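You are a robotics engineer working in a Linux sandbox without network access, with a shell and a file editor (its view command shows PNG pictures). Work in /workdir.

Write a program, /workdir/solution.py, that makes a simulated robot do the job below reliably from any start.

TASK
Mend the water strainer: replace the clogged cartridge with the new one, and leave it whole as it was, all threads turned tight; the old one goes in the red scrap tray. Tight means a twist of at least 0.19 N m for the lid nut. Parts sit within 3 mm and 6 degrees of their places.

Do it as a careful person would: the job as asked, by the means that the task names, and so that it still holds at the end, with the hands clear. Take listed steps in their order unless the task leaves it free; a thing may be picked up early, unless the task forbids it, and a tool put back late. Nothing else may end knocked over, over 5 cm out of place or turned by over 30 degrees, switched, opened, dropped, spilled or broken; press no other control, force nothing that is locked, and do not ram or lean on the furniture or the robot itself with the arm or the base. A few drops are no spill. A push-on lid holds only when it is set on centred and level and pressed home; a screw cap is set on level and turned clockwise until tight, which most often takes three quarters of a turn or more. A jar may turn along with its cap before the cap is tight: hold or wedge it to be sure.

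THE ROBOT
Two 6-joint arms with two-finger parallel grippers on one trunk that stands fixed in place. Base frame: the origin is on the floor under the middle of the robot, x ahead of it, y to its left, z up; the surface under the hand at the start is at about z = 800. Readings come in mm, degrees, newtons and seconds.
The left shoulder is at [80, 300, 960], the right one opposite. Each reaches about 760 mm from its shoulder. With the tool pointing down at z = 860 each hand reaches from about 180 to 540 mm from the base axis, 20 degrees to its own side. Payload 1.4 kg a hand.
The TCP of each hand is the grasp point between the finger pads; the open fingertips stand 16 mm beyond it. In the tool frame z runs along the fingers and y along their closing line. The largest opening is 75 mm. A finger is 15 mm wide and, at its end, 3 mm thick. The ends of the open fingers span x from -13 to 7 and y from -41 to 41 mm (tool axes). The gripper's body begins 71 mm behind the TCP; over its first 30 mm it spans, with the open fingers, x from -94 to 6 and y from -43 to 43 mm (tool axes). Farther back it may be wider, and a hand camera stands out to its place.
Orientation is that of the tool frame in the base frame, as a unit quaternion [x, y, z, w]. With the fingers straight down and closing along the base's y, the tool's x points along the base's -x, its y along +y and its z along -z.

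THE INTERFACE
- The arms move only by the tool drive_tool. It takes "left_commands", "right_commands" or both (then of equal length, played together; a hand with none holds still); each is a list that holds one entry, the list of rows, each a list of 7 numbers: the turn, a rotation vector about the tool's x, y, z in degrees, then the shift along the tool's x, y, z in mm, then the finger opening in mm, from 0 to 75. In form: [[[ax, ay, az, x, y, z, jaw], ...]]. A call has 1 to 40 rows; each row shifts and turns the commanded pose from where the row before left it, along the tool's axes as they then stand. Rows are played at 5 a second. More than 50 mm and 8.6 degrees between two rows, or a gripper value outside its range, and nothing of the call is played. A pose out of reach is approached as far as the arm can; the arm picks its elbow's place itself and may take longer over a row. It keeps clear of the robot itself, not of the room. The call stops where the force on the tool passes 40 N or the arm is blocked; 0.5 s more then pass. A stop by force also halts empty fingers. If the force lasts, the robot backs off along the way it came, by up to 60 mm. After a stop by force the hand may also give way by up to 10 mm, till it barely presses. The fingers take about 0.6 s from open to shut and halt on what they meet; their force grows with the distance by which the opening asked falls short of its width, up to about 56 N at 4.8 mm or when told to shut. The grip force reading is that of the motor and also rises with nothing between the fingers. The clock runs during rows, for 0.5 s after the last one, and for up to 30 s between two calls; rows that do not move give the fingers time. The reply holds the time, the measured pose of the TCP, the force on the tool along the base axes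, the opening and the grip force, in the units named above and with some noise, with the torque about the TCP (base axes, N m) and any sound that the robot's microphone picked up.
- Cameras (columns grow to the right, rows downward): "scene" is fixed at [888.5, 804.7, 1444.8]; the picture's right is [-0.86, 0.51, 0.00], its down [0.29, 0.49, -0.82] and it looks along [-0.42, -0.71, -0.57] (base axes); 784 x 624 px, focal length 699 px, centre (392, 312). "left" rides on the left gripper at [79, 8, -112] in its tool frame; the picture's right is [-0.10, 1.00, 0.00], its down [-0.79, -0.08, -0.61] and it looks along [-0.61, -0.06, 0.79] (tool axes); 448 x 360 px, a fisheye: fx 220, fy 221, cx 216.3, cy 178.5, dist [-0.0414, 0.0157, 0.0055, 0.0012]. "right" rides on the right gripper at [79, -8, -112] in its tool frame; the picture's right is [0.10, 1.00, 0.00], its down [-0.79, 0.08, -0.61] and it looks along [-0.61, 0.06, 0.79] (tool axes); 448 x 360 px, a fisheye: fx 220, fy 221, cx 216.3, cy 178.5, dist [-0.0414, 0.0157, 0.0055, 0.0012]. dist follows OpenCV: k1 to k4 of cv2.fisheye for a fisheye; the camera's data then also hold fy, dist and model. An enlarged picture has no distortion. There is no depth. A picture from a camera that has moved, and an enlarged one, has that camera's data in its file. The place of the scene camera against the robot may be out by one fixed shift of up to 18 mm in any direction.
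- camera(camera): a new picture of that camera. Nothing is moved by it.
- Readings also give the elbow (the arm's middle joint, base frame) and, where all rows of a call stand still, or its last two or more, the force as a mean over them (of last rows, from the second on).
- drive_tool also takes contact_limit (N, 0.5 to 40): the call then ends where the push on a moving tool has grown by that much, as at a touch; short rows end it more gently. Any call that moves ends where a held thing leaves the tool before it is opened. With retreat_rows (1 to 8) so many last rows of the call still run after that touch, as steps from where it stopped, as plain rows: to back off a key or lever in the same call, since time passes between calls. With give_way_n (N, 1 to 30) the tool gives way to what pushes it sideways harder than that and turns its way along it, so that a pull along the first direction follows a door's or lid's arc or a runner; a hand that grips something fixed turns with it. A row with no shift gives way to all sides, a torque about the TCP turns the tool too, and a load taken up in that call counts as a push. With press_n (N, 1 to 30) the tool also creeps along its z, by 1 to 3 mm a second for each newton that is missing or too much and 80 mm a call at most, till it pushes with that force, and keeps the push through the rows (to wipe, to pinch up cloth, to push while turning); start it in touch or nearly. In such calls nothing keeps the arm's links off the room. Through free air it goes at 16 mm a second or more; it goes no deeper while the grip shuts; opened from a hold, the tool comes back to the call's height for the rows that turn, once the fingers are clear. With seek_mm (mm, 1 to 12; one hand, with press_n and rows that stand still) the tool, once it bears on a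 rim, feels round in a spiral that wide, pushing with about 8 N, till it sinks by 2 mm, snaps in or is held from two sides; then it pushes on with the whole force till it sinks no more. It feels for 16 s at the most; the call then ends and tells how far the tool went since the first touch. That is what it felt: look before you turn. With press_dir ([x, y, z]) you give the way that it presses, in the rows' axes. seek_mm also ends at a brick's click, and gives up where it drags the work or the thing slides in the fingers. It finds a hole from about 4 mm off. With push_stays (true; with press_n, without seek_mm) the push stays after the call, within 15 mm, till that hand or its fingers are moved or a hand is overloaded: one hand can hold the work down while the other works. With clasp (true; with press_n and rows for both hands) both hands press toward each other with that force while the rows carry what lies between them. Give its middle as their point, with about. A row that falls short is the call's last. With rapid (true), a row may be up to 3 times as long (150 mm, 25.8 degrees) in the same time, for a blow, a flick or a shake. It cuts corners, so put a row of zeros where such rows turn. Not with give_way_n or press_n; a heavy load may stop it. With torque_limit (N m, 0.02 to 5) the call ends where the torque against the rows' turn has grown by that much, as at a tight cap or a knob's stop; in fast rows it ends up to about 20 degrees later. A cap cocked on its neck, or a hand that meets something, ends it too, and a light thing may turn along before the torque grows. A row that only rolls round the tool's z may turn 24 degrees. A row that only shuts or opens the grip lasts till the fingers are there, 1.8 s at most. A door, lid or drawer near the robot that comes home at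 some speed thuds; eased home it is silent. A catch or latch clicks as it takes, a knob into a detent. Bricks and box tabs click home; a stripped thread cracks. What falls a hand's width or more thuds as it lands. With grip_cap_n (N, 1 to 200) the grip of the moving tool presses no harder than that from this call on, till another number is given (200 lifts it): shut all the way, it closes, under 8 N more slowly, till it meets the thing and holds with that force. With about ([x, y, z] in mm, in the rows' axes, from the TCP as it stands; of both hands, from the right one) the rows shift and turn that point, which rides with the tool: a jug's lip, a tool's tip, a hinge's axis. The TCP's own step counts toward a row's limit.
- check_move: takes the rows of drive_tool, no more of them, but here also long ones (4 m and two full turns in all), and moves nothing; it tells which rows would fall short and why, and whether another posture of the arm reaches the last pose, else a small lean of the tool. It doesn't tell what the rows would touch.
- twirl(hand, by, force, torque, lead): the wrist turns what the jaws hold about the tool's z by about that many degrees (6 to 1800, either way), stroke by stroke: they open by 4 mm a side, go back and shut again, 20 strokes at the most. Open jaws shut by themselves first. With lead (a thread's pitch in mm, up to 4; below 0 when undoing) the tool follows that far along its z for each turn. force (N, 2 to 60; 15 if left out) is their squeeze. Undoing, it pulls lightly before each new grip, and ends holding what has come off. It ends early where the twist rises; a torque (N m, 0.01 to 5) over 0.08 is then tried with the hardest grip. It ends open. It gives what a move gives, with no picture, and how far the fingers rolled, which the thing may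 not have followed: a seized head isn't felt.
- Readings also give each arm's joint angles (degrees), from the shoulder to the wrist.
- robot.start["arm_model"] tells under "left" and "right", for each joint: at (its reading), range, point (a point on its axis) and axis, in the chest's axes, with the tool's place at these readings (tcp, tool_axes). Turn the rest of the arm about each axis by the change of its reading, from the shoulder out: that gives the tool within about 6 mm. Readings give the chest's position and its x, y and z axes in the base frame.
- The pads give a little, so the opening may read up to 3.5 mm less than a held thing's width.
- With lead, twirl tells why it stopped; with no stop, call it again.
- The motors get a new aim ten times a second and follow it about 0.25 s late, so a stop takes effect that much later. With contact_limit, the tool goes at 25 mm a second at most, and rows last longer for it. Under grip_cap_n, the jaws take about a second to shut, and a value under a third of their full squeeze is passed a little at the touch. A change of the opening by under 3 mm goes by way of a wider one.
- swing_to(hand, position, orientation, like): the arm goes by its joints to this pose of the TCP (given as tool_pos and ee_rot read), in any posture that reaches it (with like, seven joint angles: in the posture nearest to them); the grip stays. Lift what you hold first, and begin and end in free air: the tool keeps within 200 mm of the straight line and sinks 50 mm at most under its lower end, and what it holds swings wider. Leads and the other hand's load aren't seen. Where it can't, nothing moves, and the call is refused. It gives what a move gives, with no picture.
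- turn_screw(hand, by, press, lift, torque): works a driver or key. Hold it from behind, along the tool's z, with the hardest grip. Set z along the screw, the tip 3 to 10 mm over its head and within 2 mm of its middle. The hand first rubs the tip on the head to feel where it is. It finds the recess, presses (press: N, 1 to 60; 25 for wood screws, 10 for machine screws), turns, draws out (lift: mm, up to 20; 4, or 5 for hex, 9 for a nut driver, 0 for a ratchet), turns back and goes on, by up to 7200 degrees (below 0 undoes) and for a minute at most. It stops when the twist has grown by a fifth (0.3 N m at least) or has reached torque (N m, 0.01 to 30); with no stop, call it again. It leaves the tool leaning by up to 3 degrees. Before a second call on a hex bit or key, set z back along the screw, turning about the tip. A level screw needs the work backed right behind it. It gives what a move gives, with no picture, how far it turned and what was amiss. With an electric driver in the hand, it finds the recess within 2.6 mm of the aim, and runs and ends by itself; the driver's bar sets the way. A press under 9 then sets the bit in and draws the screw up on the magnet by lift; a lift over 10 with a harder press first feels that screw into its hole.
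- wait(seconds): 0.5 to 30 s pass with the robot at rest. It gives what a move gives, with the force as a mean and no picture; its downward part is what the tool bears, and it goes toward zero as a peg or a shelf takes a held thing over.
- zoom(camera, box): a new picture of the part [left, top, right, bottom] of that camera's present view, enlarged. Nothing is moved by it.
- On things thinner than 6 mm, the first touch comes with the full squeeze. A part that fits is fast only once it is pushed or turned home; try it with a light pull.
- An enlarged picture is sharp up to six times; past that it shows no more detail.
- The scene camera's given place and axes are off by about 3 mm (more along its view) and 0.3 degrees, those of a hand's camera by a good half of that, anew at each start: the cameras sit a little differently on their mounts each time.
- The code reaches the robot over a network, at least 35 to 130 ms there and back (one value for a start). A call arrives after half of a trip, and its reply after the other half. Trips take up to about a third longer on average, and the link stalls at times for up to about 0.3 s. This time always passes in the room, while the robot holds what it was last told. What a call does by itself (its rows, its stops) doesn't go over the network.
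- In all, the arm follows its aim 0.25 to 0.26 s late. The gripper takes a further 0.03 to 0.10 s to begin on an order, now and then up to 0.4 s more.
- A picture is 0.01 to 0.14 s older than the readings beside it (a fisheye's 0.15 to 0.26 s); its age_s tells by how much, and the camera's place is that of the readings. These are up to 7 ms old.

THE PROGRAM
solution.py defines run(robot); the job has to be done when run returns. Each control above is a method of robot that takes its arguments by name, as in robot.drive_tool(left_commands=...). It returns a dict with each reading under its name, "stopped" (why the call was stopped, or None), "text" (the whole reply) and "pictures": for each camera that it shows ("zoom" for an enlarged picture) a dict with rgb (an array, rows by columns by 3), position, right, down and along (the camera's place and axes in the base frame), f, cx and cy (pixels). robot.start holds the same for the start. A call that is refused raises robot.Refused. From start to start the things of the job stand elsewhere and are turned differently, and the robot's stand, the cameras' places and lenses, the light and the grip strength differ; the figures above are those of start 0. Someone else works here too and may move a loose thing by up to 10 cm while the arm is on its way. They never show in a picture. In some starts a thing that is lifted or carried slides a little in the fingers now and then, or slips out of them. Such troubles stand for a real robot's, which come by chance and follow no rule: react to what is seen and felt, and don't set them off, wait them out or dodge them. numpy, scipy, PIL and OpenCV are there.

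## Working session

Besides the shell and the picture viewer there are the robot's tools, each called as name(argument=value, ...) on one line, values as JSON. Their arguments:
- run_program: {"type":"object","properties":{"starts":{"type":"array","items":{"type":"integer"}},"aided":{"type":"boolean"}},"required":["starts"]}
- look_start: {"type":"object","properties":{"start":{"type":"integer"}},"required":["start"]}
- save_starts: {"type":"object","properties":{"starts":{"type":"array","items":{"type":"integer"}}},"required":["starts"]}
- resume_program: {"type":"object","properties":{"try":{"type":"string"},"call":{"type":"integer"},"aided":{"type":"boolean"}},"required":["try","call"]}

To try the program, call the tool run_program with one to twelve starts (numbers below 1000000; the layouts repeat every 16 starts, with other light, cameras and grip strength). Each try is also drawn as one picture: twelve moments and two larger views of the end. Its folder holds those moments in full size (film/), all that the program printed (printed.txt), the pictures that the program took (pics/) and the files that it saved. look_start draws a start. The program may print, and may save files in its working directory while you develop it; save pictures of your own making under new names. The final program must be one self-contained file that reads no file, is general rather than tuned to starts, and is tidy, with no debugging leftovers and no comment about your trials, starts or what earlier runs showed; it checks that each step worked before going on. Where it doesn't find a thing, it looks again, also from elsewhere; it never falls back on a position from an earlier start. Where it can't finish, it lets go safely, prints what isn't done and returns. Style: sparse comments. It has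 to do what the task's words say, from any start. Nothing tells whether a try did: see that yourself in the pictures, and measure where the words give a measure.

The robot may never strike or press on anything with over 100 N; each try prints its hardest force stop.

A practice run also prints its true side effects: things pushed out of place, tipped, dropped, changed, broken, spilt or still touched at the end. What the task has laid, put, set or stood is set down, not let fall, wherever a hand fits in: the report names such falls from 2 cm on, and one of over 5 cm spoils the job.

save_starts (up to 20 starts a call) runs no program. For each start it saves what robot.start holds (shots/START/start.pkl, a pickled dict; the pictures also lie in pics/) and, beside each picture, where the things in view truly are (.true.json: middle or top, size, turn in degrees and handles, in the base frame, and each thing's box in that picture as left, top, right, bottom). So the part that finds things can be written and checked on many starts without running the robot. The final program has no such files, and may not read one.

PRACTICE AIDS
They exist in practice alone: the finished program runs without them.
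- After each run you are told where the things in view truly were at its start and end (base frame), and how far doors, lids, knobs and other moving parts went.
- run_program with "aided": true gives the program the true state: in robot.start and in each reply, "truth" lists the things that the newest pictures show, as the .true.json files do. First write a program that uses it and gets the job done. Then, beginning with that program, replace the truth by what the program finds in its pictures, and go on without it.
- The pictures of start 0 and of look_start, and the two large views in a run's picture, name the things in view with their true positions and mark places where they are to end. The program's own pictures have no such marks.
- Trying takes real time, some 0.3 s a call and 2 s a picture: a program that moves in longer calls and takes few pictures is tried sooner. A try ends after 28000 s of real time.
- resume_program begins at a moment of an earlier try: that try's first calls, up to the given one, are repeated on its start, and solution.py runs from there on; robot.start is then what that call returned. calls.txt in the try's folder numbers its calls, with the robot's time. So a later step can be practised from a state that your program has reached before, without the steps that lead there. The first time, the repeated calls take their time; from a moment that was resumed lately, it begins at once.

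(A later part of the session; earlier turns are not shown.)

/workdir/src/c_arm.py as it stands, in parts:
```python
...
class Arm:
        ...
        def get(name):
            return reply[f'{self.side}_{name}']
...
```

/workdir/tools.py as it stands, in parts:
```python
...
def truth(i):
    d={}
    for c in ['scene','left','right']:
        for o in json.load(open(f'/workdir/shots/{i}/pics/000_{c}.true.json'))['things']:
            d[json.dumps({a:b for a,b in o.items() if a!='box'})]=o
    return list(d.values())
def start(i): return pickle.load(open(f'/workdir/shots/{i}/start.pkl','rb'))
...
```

```bash
cd /workdir && awk '/STOP/{c++} c==1' runs/023_start4/out.txt | head -24 | cut -c1-330; echo ---- 14; grep -E '=====|TROUBLE|STOP|LOST|FOUND|SOUND|gate|spot|set |pick|TUMBLED|RESTORED|end' runs/023_start14/out.txt | cut -c1-170 | head -70
```

```text
[69|128] STOP None t: 128.5
left_tool_pos: [229.8, 299.2, 1007.5]
left_ee_rot: [-0.004, 0.996, -0.003, 0.09]
left_ft_force: [0.1, 0.1, -0.1]
left_ft_torque: [0.0, 0.06, 0.0]
left_grip_width: 75.1
left_grasp_force: 0.1
left_joint angles: [-0.2, -21.7, 0.0, 114.8, 76.6, 89.7, 0.4]
left_elbow: [-19.3, 300.5, 1207.5]
righ hand out of reach, approached as far as the arm can: row 4 (row 4: the arm would meet the robot's body; short by 3.0 mm and 0.0 degrees)
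right joints allow a turn about the tool's z of: [20.0, -130.0]
chest position: [-0.0, -0.0, 959.9]
chest axes: [[1.0, 0.0, 0.0], [0.0, 1.0, 0.0], [0.0, 0.0, 1.0]]
[69|128] TROUBLE Trouble('a move was stopped') play:668 < drive:682 < move:694 < pick:1340 < fetch:1355 < f:1830
[74|133] seek 0.79 [ 457.8 -105.2  800.5] -99.8 2.0 ner body [462, -107, 830] y-99 t0
[74|133] choose right 10 40.4 3
[74|133] pick the new cartridge 90 38 -81
[75|138]    SLOW 4 5.0 [ 58.6   4.8 121.4  56.8 126.1  97. ]
[76|138]    examine the new cartridge 90 0.28 0.92 0.31 [ 0.2 -3.9  0.3  0.3  0.4 -0.2] [ 258.7 -113.9  802.3] -128 artridge [265, -114, 816] y-127 t90 | ner body [462, -107, 830] y-99 t0 | artridge [265, -114, 816] y-127 t90 | iner lid [462, -107, 854] y-99 t0 | lid nut [453, -162, 858] y-99 t0 |  leaflet [361, 402, 933] y-96 t
[77|141]    SLOW 6 3.5 [ 58.1   7.6 127.   48.1 126.1  97.1]
[78|141]    examine the new cartridge 90 0.31 0.90 0.38 [0.3 0.8 0.4 0.3 0.4 0.1] [ 259.  -113.1  802.4] -128 artridge [265, -114, 816] y-127 t90 | ner body [462, -107, 830] y-99 t0 | artridge [265, -114, 816] y-127 t90 | iner lid [462, -107, 854] y-99 t0 | lid nut [453, -162, 858] y-99 t0 |  leaflet [361, 402, 933] y-96 t0 | es
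---- 14
[0|0] ===== raise the hands
[2|4] ===== find the parts
[23|29] spot the lid [270.   52.5] -107 53
[23|29] ===== tumble new
[24|29] pick the new cartridge 360 10 -15
[28|34] FOUND the new cartridge 360 [447.1  20.8 801.6] -0 artridge [464, 20, 825] y3 t0 | lid nut [392, 60, 858] y-107 t0 | lid nut [359, -47, 858] y-107 t0
[28|34] pick the new cartridge 360 15 -0
[39|50] spot the new cartridge 360 [ 250. -165.] 0 True
[41|54] spot the new cartridge 360 [ 250. -165.] 0 True
[43|58] set [ 245.4 -168.1  800.9] [ 250. -165.  800.] [-1.1 -2.   7.8]
[48|63] TUMBLED 360 artridge [265, -165, 825] y-1 t0
[48|63] pick the new cartridge 360 38 50
[58|79] spot the new cartridge 286 [ 250. -165.] 60 True
[61|86] spot the new cartridge 286 [ 250. -165.] 60 True
[63|91] set [ 249.1 -164.3  798.6] [ 250. -165.  800.] [-0.3  0.7  1.2]
[68|96] TUMBLED 270 artridge [278, -155, 816] y5 t90
[68|96] ===== restore new
[68|96] pick the new cartridge 0 10 0
[70|101] pick the new cartridge 90 10 60
[78|118] spot the new cartridge 90 [ 262.5 -152.5] -70 True
[80|122] spot the new cartridge 90 [ 250.  -152.5] -70 True
[82|125] spot the new cartridge 90 [ 250.  -152.5] -70 True
[84|130] set [ 247.4 -155.2  801.1] [ 250.  -152.5  800. ] [-0.7  0.4  4.6]
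[89|136] pick the new cartridge 90 38 -70
[99|159] STOP None t: 159.2
[99|159] TROUBLE Trouble('a move was stopped') play:668 < drive:682 < dip:718 < settle_on:1268 < pick:1341 < fetch:1355 < f:1830
[104|164] pick the new cartridge 90 38 -70
[112|181] spot the new cartridge 16 [ 250. -165.] -70 False
[115|190] spot the new cartridge 16 [ 250. -165.] -70 False
[117|196] set [ 248.  -165.5  802. ] [ 250. -165.  800.] [ 1.1 -1.1  4. ]
[122|201] pick the new cartridge 0 10 -0
[130|218] spot the new cartridge [442.5 -35. ] -107 46
[132|221] spot the new cartridge [442.5 -35. ] -107 46
[137|231] set [443.1 -34.  799.8] [442.5 -35.  800. ] [0.8 0.1 4. ]
[142|236] RESTORED 0 artridge [464, -31, 825] y91 t0
[142|236] ===== take off the first nut
[191|355] spot a nut [ 412.5 -102.5] -107 44
[193|360] spot a nut [ 412.5 -102.5] -107 44
[195|365] set [ 411.2 -102.6  799.2] [ 412.5 -102.5  800. ] [0.  0.9 1.3]
[200|371] ===== tumble nut
[201|371] pick a nut 360 38 0
[209|384] spot a nut 286 [ 262.5 -177.5] 70 True
[212|392] spot a nut 286 [ 262.5 -165. ] 70 True
[214|394] spot a nut 286 [ 262.5 -165. ] 70 True
[219|405] set [ 262.2 -180.8  801.5] [ 262.5 -165.   800. ] [-1.4 -1.7  6.6]
[224|410] TUMBLED 270 lid nut [392, 60, 858] y-107 t0 | lid nut [284, -176, 813] y15 t90
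[224|410] pick a nut 270 38 74
[233|429] spot a nut 196 [ 262.5 -177.5] 70 True
[236|437] spot a nut 196 [ 262.5 -165. ] 70 True
[238|440] spot a nut 196 [ 250. -165.] 60 True
[240|442] spot a nut 196 [ 250. -165.] 60 True
[245|452] set [ 248.7 -166.3  804.7] [ 250. -165.  800.] [ 0.6  0.6 13.4]
[250|458] TUMBLED 180 lid nut [392, 60, 858] y-107 t0 | lid nut [272, -159, 808] y81 t180
[250|458] ===== restore nut
[250|458] pick a nut 0 10 0
[253|463] pick a nut 180 38 50
[269|491] spot a nut 106 [ 262.5 -177.5] 70 True
[272|499] spot a nut 106 [ 237.5 -115. ] 80 True
[274|502] spot a nut 106 [ 237.5 -115. ] 80 True
[276|505] STOP None t: 505.4
[276|505] TROUBLE Trouble('a move was stopped') play:668 < drive:682 < move:694 < set_down:1396 < park:1462 < fetch:1358 < f:1830
[280|508] spot a nut 106 [ 262.5 -177.5] 70 True
[282|514] spot a nut 106 [ 262.5 -165. ] 70 True
[284|516] spot a nut 106 [ 262.5 -165. ] 70 True
[286|520] set [ 262.5 -164.9  800.9] [ 262.5 -165.   800. ] [0.1 0.9 3.8]
[291|526] pick a nut 90 38 65
[300|548] spot a nut 16 [ 262.5 -177.5] 70 False
[303|556] spot a nut 16 [ 412.5 -427.5] -80 False
[306|568] spot a nut 16 [ 412.5 -427.5] -80 False
[308|572] set [ 411.9 -428.7  798.9] [ 412.5 -427.5  800. ] [0.  0.3 0.9]
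```

```bash
cd /workdir && echo ---- 9; grep -E '=====|TROUBLE|STOP|LOST|FOUND|SOUND|gate|set |pick|TUMBLED|RESTORED|end' runs/023_start9/out.txt | cut -c1-150 | head -90; echo ---- 10;  grep -E '=====|TROUBLE|STOP|LOST|FOUND|SOUND|gate|set |pick|TUMBLED|RESTORED|end' runs/023_start10/out.txt | cut -c1-150 | head -50
```

```text
---- 9
[0|0] ===== raise the hands
[2|4] ===== find the parts
[19|28] ===== tumble new
[20|28] pick the new cartridge 360 10 0
[38|60] set [ 334.  -463.7  800.3] [ 337.5 -465.   800. ] [-0.2 -0.5  2.4]
[43|66] TUMBLED 360 artridge [336, -458, 825] y-37 t0
[43|66] pick the new cartridge 360 38 0
[58|96] STOP None t: 95.8
[58|96] TROUBLE Trouble('a move was stopped') play:668 < drive:682 < move:694 < set_down:1396 < park:1462 < f:1814 < g:1805
[65|105] ===== restore new
[69|121] set [ 310.9 -402.3  801.2] [ 312.5 -402.5  800. ] [-0.1 -0.7  2.1]
[74|127] pick the new cartridge 90 10 -70
[89|170] set [ 351.3 -440.4  799.8] [ 350. -440.  800.] [-0.  -0.4  1.5]
[94|176] pick the new cartridge 90 38 -79
[108|214] set [ 299.  -401.7  801.8] [ 300.  -402.5  800. ] [-0.5 -0.6  2. ]
[113|220] pick the new cartridge 0 10 -0
[130|253] set [261.1 -18.5 801.9] [262.5 -17.5 800. ] [-2.1 -3.   6.7]
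[135|258] RESTORED 0 artridge [262, -21, 825] y151 t0
[135|258] ===== take off the first nut
[195|395] set [ 452.7 -293.8  799.3] [ 452.5 -295.   800. ] [0.  0.5 1.4]
[200|401] ===== tumble nut
[201|401] pick a nut 360 38 0
[213|427] set [ 373.9 -427.2  800.6] [ 375.  -427.5  800. ] [0.3 0.6 2. ]
[218|433] TUMBLED 270 lid nut [312, 52, 858] y-29 t0 | lid nut [378, -425, 813] y165 t90
[218|433] pick a nut 270 38 -82
[232|468] set [ 323.7 -527.5  799.9] [ 325.  -527.5  800. ] [0.3 0.1 2. ]
[237|473] TUMBLED 180 lid nut [312, 52, 858] y-29 t0 | lid nut [322, -526, 808] y-29 t180
[237|473] ===== restore nut
[237|473] pick a nut 0 10 0
[239|479] pick a nut 180 38 -0
[254|513] set [ 326.7 -527.4  798.1] [ 325.  -527.5  800. ] [-0.  -0.7  1. ]
[259|518] pick a nut 90 38 89
[273|558] set [ 397.  -438.4  798.4] [ 400. -440.  800.] [-0.9  1.   0.8]
[278|563] pick a nut 0 10 -15
[292|591] set [ 451.1 -296.2  800.1] [ 452.5 -295.   800. ] [0.2 0.6 2. ]
[297|597] RESTORED 0 lid nut [312, 52, 858] y-29 t0 | lid nut [449, -296, 808] y104 t0
[297|597] ===== drop nut on lid
[297|597] pick a nut 0 10 -0
[308|615] TROUBLE Trouble('let fall') f:1826 < g:1805
[308|615] LOST a nut [391.8  10.5 877.1] lid nut [391, 6, 858] y147 t0 | lid nut [312, 52, 858] y-29 t0 | lid nut [391, 6, 858] y147 t0
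[312|616] ===== restore nut
[312|616] pick a nut 0 10 -75
[321|625] FOUND a nut 0 [389.1   8.3 849.8] -0 lid nut [391, 6, 858] y147 t0 | lid nut [312, 52, 858] y-29 t0 | lid nut [391, 6, 858] y147 t0
[321|625] pick a nut 0 10 0
[356|715] TROUBLE Trouble('the fingers do not get round the part') settle_on:1271 < pick:1341 < fetch:1355 < f:1830
[360|717] pick a nut 0 10 -75
[378|748] set [ 452.3 -296.7  798.2] [ 452.5 -295.   800. ] [ 0.1 -0.9  1.2]
[383|754] RESTORED 0 lid nut [312, 53, 858] y-29 t0 | lid nut [452, -296, 808] y179 t0
[383|754] ===== drop new
[383|754] pick the new cartridge 0 10 -0
[394|772] SOUND heard: thud
[395|774] TROUBLE Trouble('let fall') f:1826 < g:1805
[395|774] LOST the new cartridge [286.8   3.6 857.9] artridge [196, -82, 62] y104 t90 | lid nut [312, 53, 858] y-29 t0 | lid nut [452, -296, 808] y179
[398|775] ===== restore new
[398|775] pick the new cartridge 0 10 0
[504|910] TROUBLE Trouble('the new cartridge is not to be seen') find:1188 < pick:1334 < fetch:1355 < f:1830
[509|930] pick the new cartridge 0 10 -60
[522|937] FOUND the new cartridge 0 [351.6  44.9 844.5] -0 artridge [196, -82, 62] y104 t90 | lid nut [312, 53, 858] y-29 t0 | lid nut [452, -296, 808
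[522|937] pick the new cartridge 0 10 0
[629|1110] TROUBLE Trouble('the new cartridge is not to be seen') find:1188 < pick:1336 < fetch:1355 < f:1830
[632|1126] pick the new cartridge 0 10 0
[705|1226] FOUND the new cartridge 90 [303.5  56.1 850.3] -29 artridge [196, -82, 62] y104 t90 | lid nut [312, 53, 858] y-29 t0 | lid nut [452, -296, 
[706|1244] pick the new cartridge 90 10 5
[779|1336] FOUND the new cartridge 90 [303.5  56.2 850.5] -29 artridge [196, -82, 62] y104 t90 | lid nut [312, 53, 858] y-29 t0 | lid nut [452, -296, 
[780|1353] pick the new cartridge 90 10 5
[853|1442] FOUND the new cartridge 90 [303.1  55.7 851.5] -29 artridge [196, -82, 62] y104 t90 | lid nut [312, 53, 858] y-29 t0 | lid nut [452, -296, 
[854|1459] pick the new cartridge 90 10 5
[962|1583] TROUBLE Trouble('the new cartridge is not to be seen') find:1188 < pick:1334 < fetch:1355 < f:1830
[968|1603] pick the new cartridge 90 10 5
[1041|1688] FOUND the new cartridge 90 [301.3  55.6 848.8] -29 artridge [196, -82, 62] y104 t90 | lid nut [312, 53, 858] y-29 t0 | lid nut [452, -296,
[1042|1704] pick the new cartridge 90 10 5
[1055|1708] FOUND the new cartridge 0 [332.2  11.3 855.9] 0 artridge [196, -82, 62] y104 t90 | lid nut [312, 53, 858] y-29 t0 | lid nut [452, -296, 80
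[1055|1708] pick the new cartridge 0 10 -0
[1066|1740] TROUBLE Trouble('the fingers missed the new cartridge') shut_on:1284 < pick:1342 < fetch:1355 < f:1830
[1069|1742] pick the new cartridge 0 10 15
[1082|1763] TROUBLE Trouble('the fingers missed the new cartridge') shut_on:1284 < pick:1342 < fetch:1355 < f:1830
[1085|1764] pick the new cartridge 0 10 15
[1097|1782] TROUBLE Trouble('the fingers missed the new cartridge') shut_on:1284 < pick:1342 < fetch:1355 < f:1830
[1100|1784] pick the new cartridge 0 10 15
[1111|1802] TROUBLE Trouble('the fingers missed the new cartridge') shut_on:1284 < pick:1342 < fetch:1355 < f:1830
[1113|1806] end lid nut [312, 53, 858] y-29 t0 | lid nut [452, -296, 808] y179 t0 | iner lid [361, 25, 854] y-29 t0 | ner body [361, 25, 830] y-29 t0 
---- 10
[0|0] ===== raise the hands
[2|4] ===== find the parts
[19|29] ===== tumble new
[20|29] pick the new cartridge 360 10 30
[40|58] set [323.3   7.9 802.2] [325.  10. 800.] [-0.6  0.7  4.1]
[45|63] TUMBLED 360 artridge [331, 1, 825] y-66 t0
[45|63] pick the new cartridge 360 38 -0
[60|91] set [ 260.4 -191.   799.9] [ 262.5 -190.   800. ] [ 0.5 -0.3  1.9]
[65|96] TUMBLED 270 artridge [265, -202, 816] y9 t90
[65|96] ===== restore new
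[65|96] pick the new cartridge 0 35 0
[68|102] pick the new cartridge 90 10 71
[82|134] set [325.6  11.8 799.8] [325.  10. 800.] [-0.8  0.3  1.6]
[87|140] pick the new cartridge 90 38 -79
[103|185] set [ 310.5 -326.8  800.6] [ 312.5 -327.5  800. ] [-0.2 -0.8  2.9]
[108|190] pick the new cartridge 0 35 -0
[124|222] set [342.   20.4 801.6] [342.5  20.  800. ] [-3.6 -4.1  5.7]
[129|226] RESTORED 0 artridge [348, 14, 825] y12 t0
[129|226] ===== take off the first nut
[193|370] set [271.8  54.2 801.2] [275.  50. 800.] [0.1 0.8 6. ]
[198|376] ===== tumble nut
[200|380] pick a nut 360 38 0
[213|407] set [ 261.5 -153.1  800.1] [ 262.5 -152.5  800. ] [-0.1  0.5  2. ]
[218|412] TUMBLED 270 lid nut [472, 171, 858] y-103 t0 | lid nut [276, -153, 812] y5 t90
[218|412] pick a nut 270 38 58
[235|448] set [ 249.1 -167.   809.7] [ 250. -165.  800.] [ 2.   2.5 16.8]
[235|448] TROUBLE Trouble('something is in the way of a nut') set_down:1402 < park:1462 < f:1814 < g:1805
[241|458] ===== restore nut
[248|477] set [ 261.9 -114.8  808.5] [ 262.5 -115.   800. ] [-0.1  1.1 14.5]
[248|477] TROUBLE Trouble('something is in the way of a nut') set_down:1402 < park:1462 < fetch:1358 < f:1830
[266|504] TROUBLE Trouble('there is no room on the bench for a nut') park:1461 < fetch:1358 < f:1830
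[280|522] TROUBLE Trouble('there is no room on the bench for a nut') park:1461 < fetch:1358 < f:1830
[294|539] TROUBLE Trouble('there is no room on the bench for a nut') park:1461 < recover:1747
[308|557] TROUBLE Trouble('there is no room on the bench for a nut') park:1461 < fetch:1358 < f:1830
[322|576] TROUBLE Trouble('there is no room on the bench for a nut') park:1461 < recover:1747
[336|596] TROUBLE Trouble('there is no room on the bench for a nut') park:1461 < fetch:1358 < f:1830
[366|648] end lid nut [472, 171, 858] y-103 t0 | lid nut [353, -161, 820] y4 t180 | iner lid [459, 116, 854] y-103 t0 | ner body [459, 116, 830] y-103
```

```bash
cd /workdir && grep -E '=====|TROUBLE|STOP|LOST|FOUND|SOUND|gate|spot|set |pick|TUMBLED|RESTORED|end' runs/023_start14/out.txt | cut -c1-170 | tail -n +71 | head -40; cat t28.py; python3 t28.py runs/023_start14 'lamp' | tail -8
```

```text
[313|578] pick a nut 0 10 0
[327|606] spot a nut [ 412.5 -102.5] -107 44
[329|610] spot a nut [ 412.5 -102.5] -107 44
[331|614] set [ 412.3 -102.4  800. ] [ 412.5 -102.5  800. ] [-0.3  0.5  1.3]
[336|620] RESTORED 0 lid nut [392, 60, 858] y-107 t0 | lid nut [433, -101, 808] y140 t0
[336|620] ===== drop nut on lid
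[336|620] pick a nut 0 10 0
[353|643] TROUBLE Trouble('let fall') f:1826 < g:1805
[353|643] LOST a nut [341.7 -30.6 872.1] lid nut [362, -26, 858] y154 t0 | lid nut [392, 60, 858] y-107 t0 | lid nut [362, -26, 858] y154 t0
[360|651] ===== restore nut
[360|651] pick a nut 0 10 30
[370|658] FOUND a nut 0 [339.  -26.9 849.3] 0 lid nut [362, -26, 858] y154 t0 | lid nut [392, 60, 858] y-107 t0 | lid nut [362, -26, 858] y154 t0
[370|658] pick a nut 0 10 -0
[378|695] spot a nut [ 410. -105.] -107 43
[380|697] spot a nut [ 410. -105.] -107 43
[382|701] set [ 409.1 -105.7  799.8] [ 410. -105.  800.] [0.2 0.7 1.6]
[387|707] RESTORED 0 lid nut [392, 60, 858] y-107 t0 | lid nut [429, -104, 808] y140 t0
[387|707] ===== drop new
[387|707] pick the new cartridge 0 10 -0
[398|722] spot the new cartridge [442.5 -35. ] -107 46
[402|729] TROUBLE Trouble('let fall') f:1826 < g:1805
[402|729] LOST the new cartridge [465.8 -15.8 855.2] artridge [443, -42, 816] y125 t90 | lid nut [392, 60, 858] y-107 t0 | lid nut [429, -104, 808] y140 t0
[407|733] ===== restore new
[407|733] pick the new cartridge 0 15 0
[412|740] FOUND the new cartridge 90 [422.8 -43.6 799.4] -55 artridge [443, -42, 816] y125 t90 | lid nut [392, 60, 858] y-107 t0 | lid nut [429, -104, 808] y140 t0
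[412|740] pick the new cartridge 90 10 -0
[420|759] spot the new cartridge 90 [ 250. -115.] 0 True
[422|762] spot the new cartridge 90 [ 250. -115.] 0 True
[424|766] set [ 246.9 -119.   799.9] [ 250. -115.  800.] [-0.2  0.2  5.1]
[429|772] pick the new cartridge 90 38 -0
[434|782] STOP None t: 781.6
[434|782] TROUBLE Trouble('a move was stopped') play:668 < drive:682 < move:694 < pick:1340 < fetch:1355 < f:1830
[439|786] pick the new cartridge 90 38 -0
[444|795] STOP None t: 795.0
[444|795] TROUBLE Trouble('a move was stopped') play:668 < drive:682 < move:694 < pick:1340 < fetch:1355 < f:1830
[449|799] pick the new cartridge 90 38 -0
[454|809] STOP None t: 808.6
[454|809] TROUBLE Trouble('a move was stopped') play:668 < drive:682 < move:694 < pick:1340 < fetch:1355 < f:1830
[459|813] pick the new cartridge 90 38 -0
[464|822] STOP None t: 822.1
import sys,glob,pickle
last=None
for f in sorted(glob.glob('runs/%s/dbg/*.pkl'%sys.argv[1])):
    d,_,T=pickle.load(open(f,'rb'))
    o=T.get(sys.argv[2])
    if o is not None:
        s=(list(o['centre']),o['yaw'])
        if s!=last: print(f.split('/')[-1],s); last=s
```

View /workdir/runs/023_start14/film.png

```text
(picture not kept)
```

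```bash
cd /workdir && python3 t28.py 023_start14 'x-ray lamp' | tail; cat t17.py; sed -n 1,5p runs/023_start14/calls.txt | cut -c1-200; ls runs/023_start14/film
```

```text
001_4_over.pkl ([514.0, -500.0, 885.0], -90.0)
120_306_spot.pkl ([513.0, -501.0, 886.0], -91.0)
121_307_held.pkl ([513.0, -500.0, 886.0], -91.0)
122_313_ex.pkl ([513.0, -501.0, 886.0], -91.0)
123_315_ex.pkl ([555.0, -464.0, 823.0], -44.0)
import sys,numpy as np
from tools import notes
np.set_printoptions(linewidth=220,suppress=True,precision=2)
a,b=int(sys.argv[2]),int(sys.argv[3])
for n in notes(sys.argv[1]):
    if a<=n['call']<=b: print(n['call'],n['who'][-2:],'q',n['q'][1:4],'dq',n['q']-n['q0'],'aim-q',(n['aims'][-1]-n['q'])[:4],'F',n['force'],'up',n['up'][1:3].round(1),'dn',n['down'][1:3].round(1))
1 2.3 s drive_tool
2 4.4 s drive_tool
3 7.2 s drive_tool
4 7.3 s camera
5 7.6 s zoom
00_0s.png
01_34s.png
02_58s.png
03_96s.png
04_150s.png
05_214s.png
06_269s.png
07_380s.png
08_526s.png
09_693s.png
10_771s.png
11_870s.png
```

```bash
cd /workdir && python3 - <<'E'
from tools import *
import collections
D=collections.defaultdict(list)
for i in range(16):
    for o in truth(i):
        if 'centre' in o: D[o['name']].append((i,[int(v) for v in o['centre']],[int(v) for v in o.get('size',[])],int(o.get('yaw',0))))
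for k,v in D.items():
    if any(w in k for w in ('nut','strainer b','strainer lid','cartr','tray')): continue
    c=np.array([x[1] for x in v]); print(k,len(v),v[0][2],'x',c[:,0].min(),c[:,0].max(),'y',c[:,1].min(),c[:,1].max(),'z',c[:,2].max())
for i in range(16):
    print(i,[ (k[:5],x[1][:2]) for k,v in D.items() if 'lamp' in k or 'tool head' in k for x in v if x[0]==i], [ (x[1][:2],x[3]) for x in D['spares board'] if x[0]==i])
E
```

```text
strainer leaflet 5 [420, 193, 265] x 358 465 y 401 495 z 933
spares board 16 [200, 170, 20] x 328 463 y -372 -145 z 810
tool head 14 [66, 57, 185] x 555 655 y -304 -104 z 825
green sample pin 10 [12, 12, 18] x 570 622 y 157 279 z 831
yellow sample pin 15 [12, 12, 18] x 548 598 y 157 357 z 831
silver sample puck 5 [67, 67, 25] x 570 670 y 250 300 z 812
white sample pin 14 [12, 12, 18] x 540 590 y 133 334 z 831
red sample puck 6 [67, 67, 25] x 560 660 y 190 240 z 812
table top drawer 1 [] x 486 486 y 425 425 z 646
blue sample pin 3 [12, 12, 18] x 580 630 y 184 234 z 831
red sample pin 12 [12, 12, 18] x 560 610 y 169 319 z 831
x-ray lamp 8 [50, 50, 171] x 514 564 y -500 -400 z 885
left shutter lamp 9 [50, 50, 171] x 552 602 y -423 -323 z 885
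right shutter lamp 8 [50, 50, 171] x 499 549 y -576 -476 z 885
left mirror knob 8 [] x 640 690 y -437 -337 z 1039
scan button 1 [] x 688 688 y -100 -100 z 863
small spot lamp 1 [62, 43, 48] x 598 598 y -615 -615 z 943
0 [('tool ', [555, -304])] [([395, -372], -101)]
1 [('tool ', [655, -254])] [([463, -309], -94)]
2 [] [([366, -258], -73)]
3 [] [([395, -315], -90)]
4 [('tool ', [555, -304])] [([392, -352], -89)]
5 [('tool ', [555, -104]), ('x-ray', [514, -400]), ('left ', [552, -323]), ('right', [499, -476])] [([398, -171], -85)]
6 [('tool ', [605, -204])] [([403, -239], -82)]
7 [('tool ', [605, -204]), ('left ', [602, -423])] [([430, -274], -73)]
8 [('tool ', [555, -204]), ('x-ray', [514, -500]), ('left ', [552, -423]), ('right', [499, -576])] [([355, -254], -81)]
9 [('tool ', [555, -204])] [([328, -168], -90)]
10 [('tool ', [555, -104]), ('x-ray', [514, -400]), ('left ', [552, -323]), ('right', [499, -476])] [([409, -156], -89)]
11 [('tool ', [605, -154]), ('x-ray', [564, -450]), ('left ', [602, -373]), ('right', [549, -526])] [([395, -216], -94)]
12 [('tool ', [555, -204]), ('x-ray', [514, -500]), ('left ', [552, -423]), ('right', [499, -576])] [([334, -199], -92)]
13 [('tool ', [555, -154]), ('x-ray', [514, -450]), ('left ', [552, -373]), ('right', [499, -526])] [([340, -165], -97)]
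14 [('tool ', [555, -204]), ('x-ray', [514, -500]), ('left ', [552, -423]), ('right', [499, -576])] [([383, -274], -103)]
15 [('tool ', [605, -104]), ('x-ray', [564, -400]), ('left ', [602, -323]), ('right', [549, -476]), ('small', [598, -615])] [([423, -145], -71)]
```

```bash
cd /workdir && for s in 4 9 12 14; do echo == $s; grep -E "hand out of reach|spot .* (True|False)|pick " runs/023_start$s/out.txt | grep -B1 "out of reach" | cut -c1-190 | sort | uniq -c | sort -k2 | head -8; done; python3 - <<'E'
from tools import *
s=start(0); print([k for k in s.keys()]); print(s['text'][:1500])
E
```

```text
== 4
      2  hand out of reach, approached as far as the arm can: row 5 (row 5: the arm would meet the robot's body; short by 7.0 mm and 0.0 degrees)
      1 [104|180] pick the new cartridge 90 38 -81
      1 [114|196] pick the new cartridge 90 38 -81
      1 [124|212] pick the new cartridge 90 38 -81
      1 [63|112] pick the new cartridge 90 38 -80
      1 [74|133] pick the new cartridge 90 38 -81
      1 [84|149] pick the new cartridge 90 38 -81
      1 [94|164] pick the new cartridge 90 38 -81
== 9
      1 [56|92] spot the new cartridge 286 [262.5 -27.5] 80 True
      1 righ  hand out of reach, approached as far as the arm can: row 4 (row 4: the arm would meet the robot's body; short by 4.0 mm and 0.0 degrees)
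== 12
      1  ht hand out of reach, approached as far as the arm can: row 5 (row 5: the arm would meet the robot's body; short by 5.0 mm and 0.0 degrees)
      1  ht hand out of reach, approached as far as the arm can: row 7 (row 7: the arm would meet the robot's body; short by 7.0 mm and 0.0 degrees)
      1  ht hand out of reach, approached as far as the arm can: row 7 (row 7: the arm would meet the robot's body; short by 8.0 mm and 0.0 degrees)
      8 --
      1 [102|149] spot the new cartridge 286 [262.5 -40. ] 70 True
      1 [110|161] spot the new cartridge 286 [275. -40.] 80 True
      1 [119|174] spot the new cartridge 286 [275. -40.] 80 True
      1 [127|187] spot the new cartridge 286 [275. -40.] 80 True
== 14
      3   hand out of reach, approached as far as the arm can: row 5 (row 5: the arm would meet the robot's body; short by 7.0 mm and 0.0 degrees)
      2 --
      1 [274|502] spot a nut 106 [ 237.5 -115. ] 80 True
      1 [429|772] pick the new cartridge 90 38 -0
      1 [439|786] pick the new cartridge 90 38 -0
      1 [449|799] pick the new cartridge 90 38 -0
      1 [459|813] pick the new cartridge 90 38 -0
      1 [469|826] pick the new cartridge 90 38 -0
['stopped', 'text', 't', 'left_tool_pos', 'left_ee_rot', 'left_ft_force', 'left_ft_torque', 'left_grip_width', 'left_grasp_force', 'left_joint angles', 'left_elbow', 'right_tool_pos', 'right_ee_rot', 'right_ft_force', 'right_ft_torque', 'right_grip_width', 'right_grasp_force', 'right_joint angles', 'right_elbow', 'chest position', 'chest axes', 'pictures', 'arm_model']
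t: 0.0
left_tool_pos: [306.5, 296.7, 1028.6]
left_ee_rot: [0.009, 1.0, -0.006, 0.004]
left_ft_force: [-0.1, 1.4, -1.1]
left_ft_torque: [0.0, 0.03, 0.01]
left_grip_width: 75.0
left_grasp_force: 0.2
left_joint angles: [0.4, 4.4, 0.0, 88.7, 86.3, 89.3, -0.6]
left_elbow: [101.6, 299.7, 1222.4]
right_tool_pos: [310.1, -244.2, 1030.6]
right_ee_rot: [-0.003, 1.0, 0.005, 0.003]
right_ft_force: [-0.1, -1.4, 0.7]
right_ft_torque: [0.01, -0.01, 0.0]
right_grip_width: 75.0
right_grasp_force: 0.1
right_joint angles: [10.5, 6.6, 0.0, 85.9, 87.1, 89.5, 10.2]
right_elbow: [108.5, -293.2, 1221.3]
chest position: [0.1, 0.1, 960.0]
chest axes: [[1.0, -0.0002, 0.0], [0.0002, 1.0, 0.0], [0.0, 0.0, 1.0]]
```

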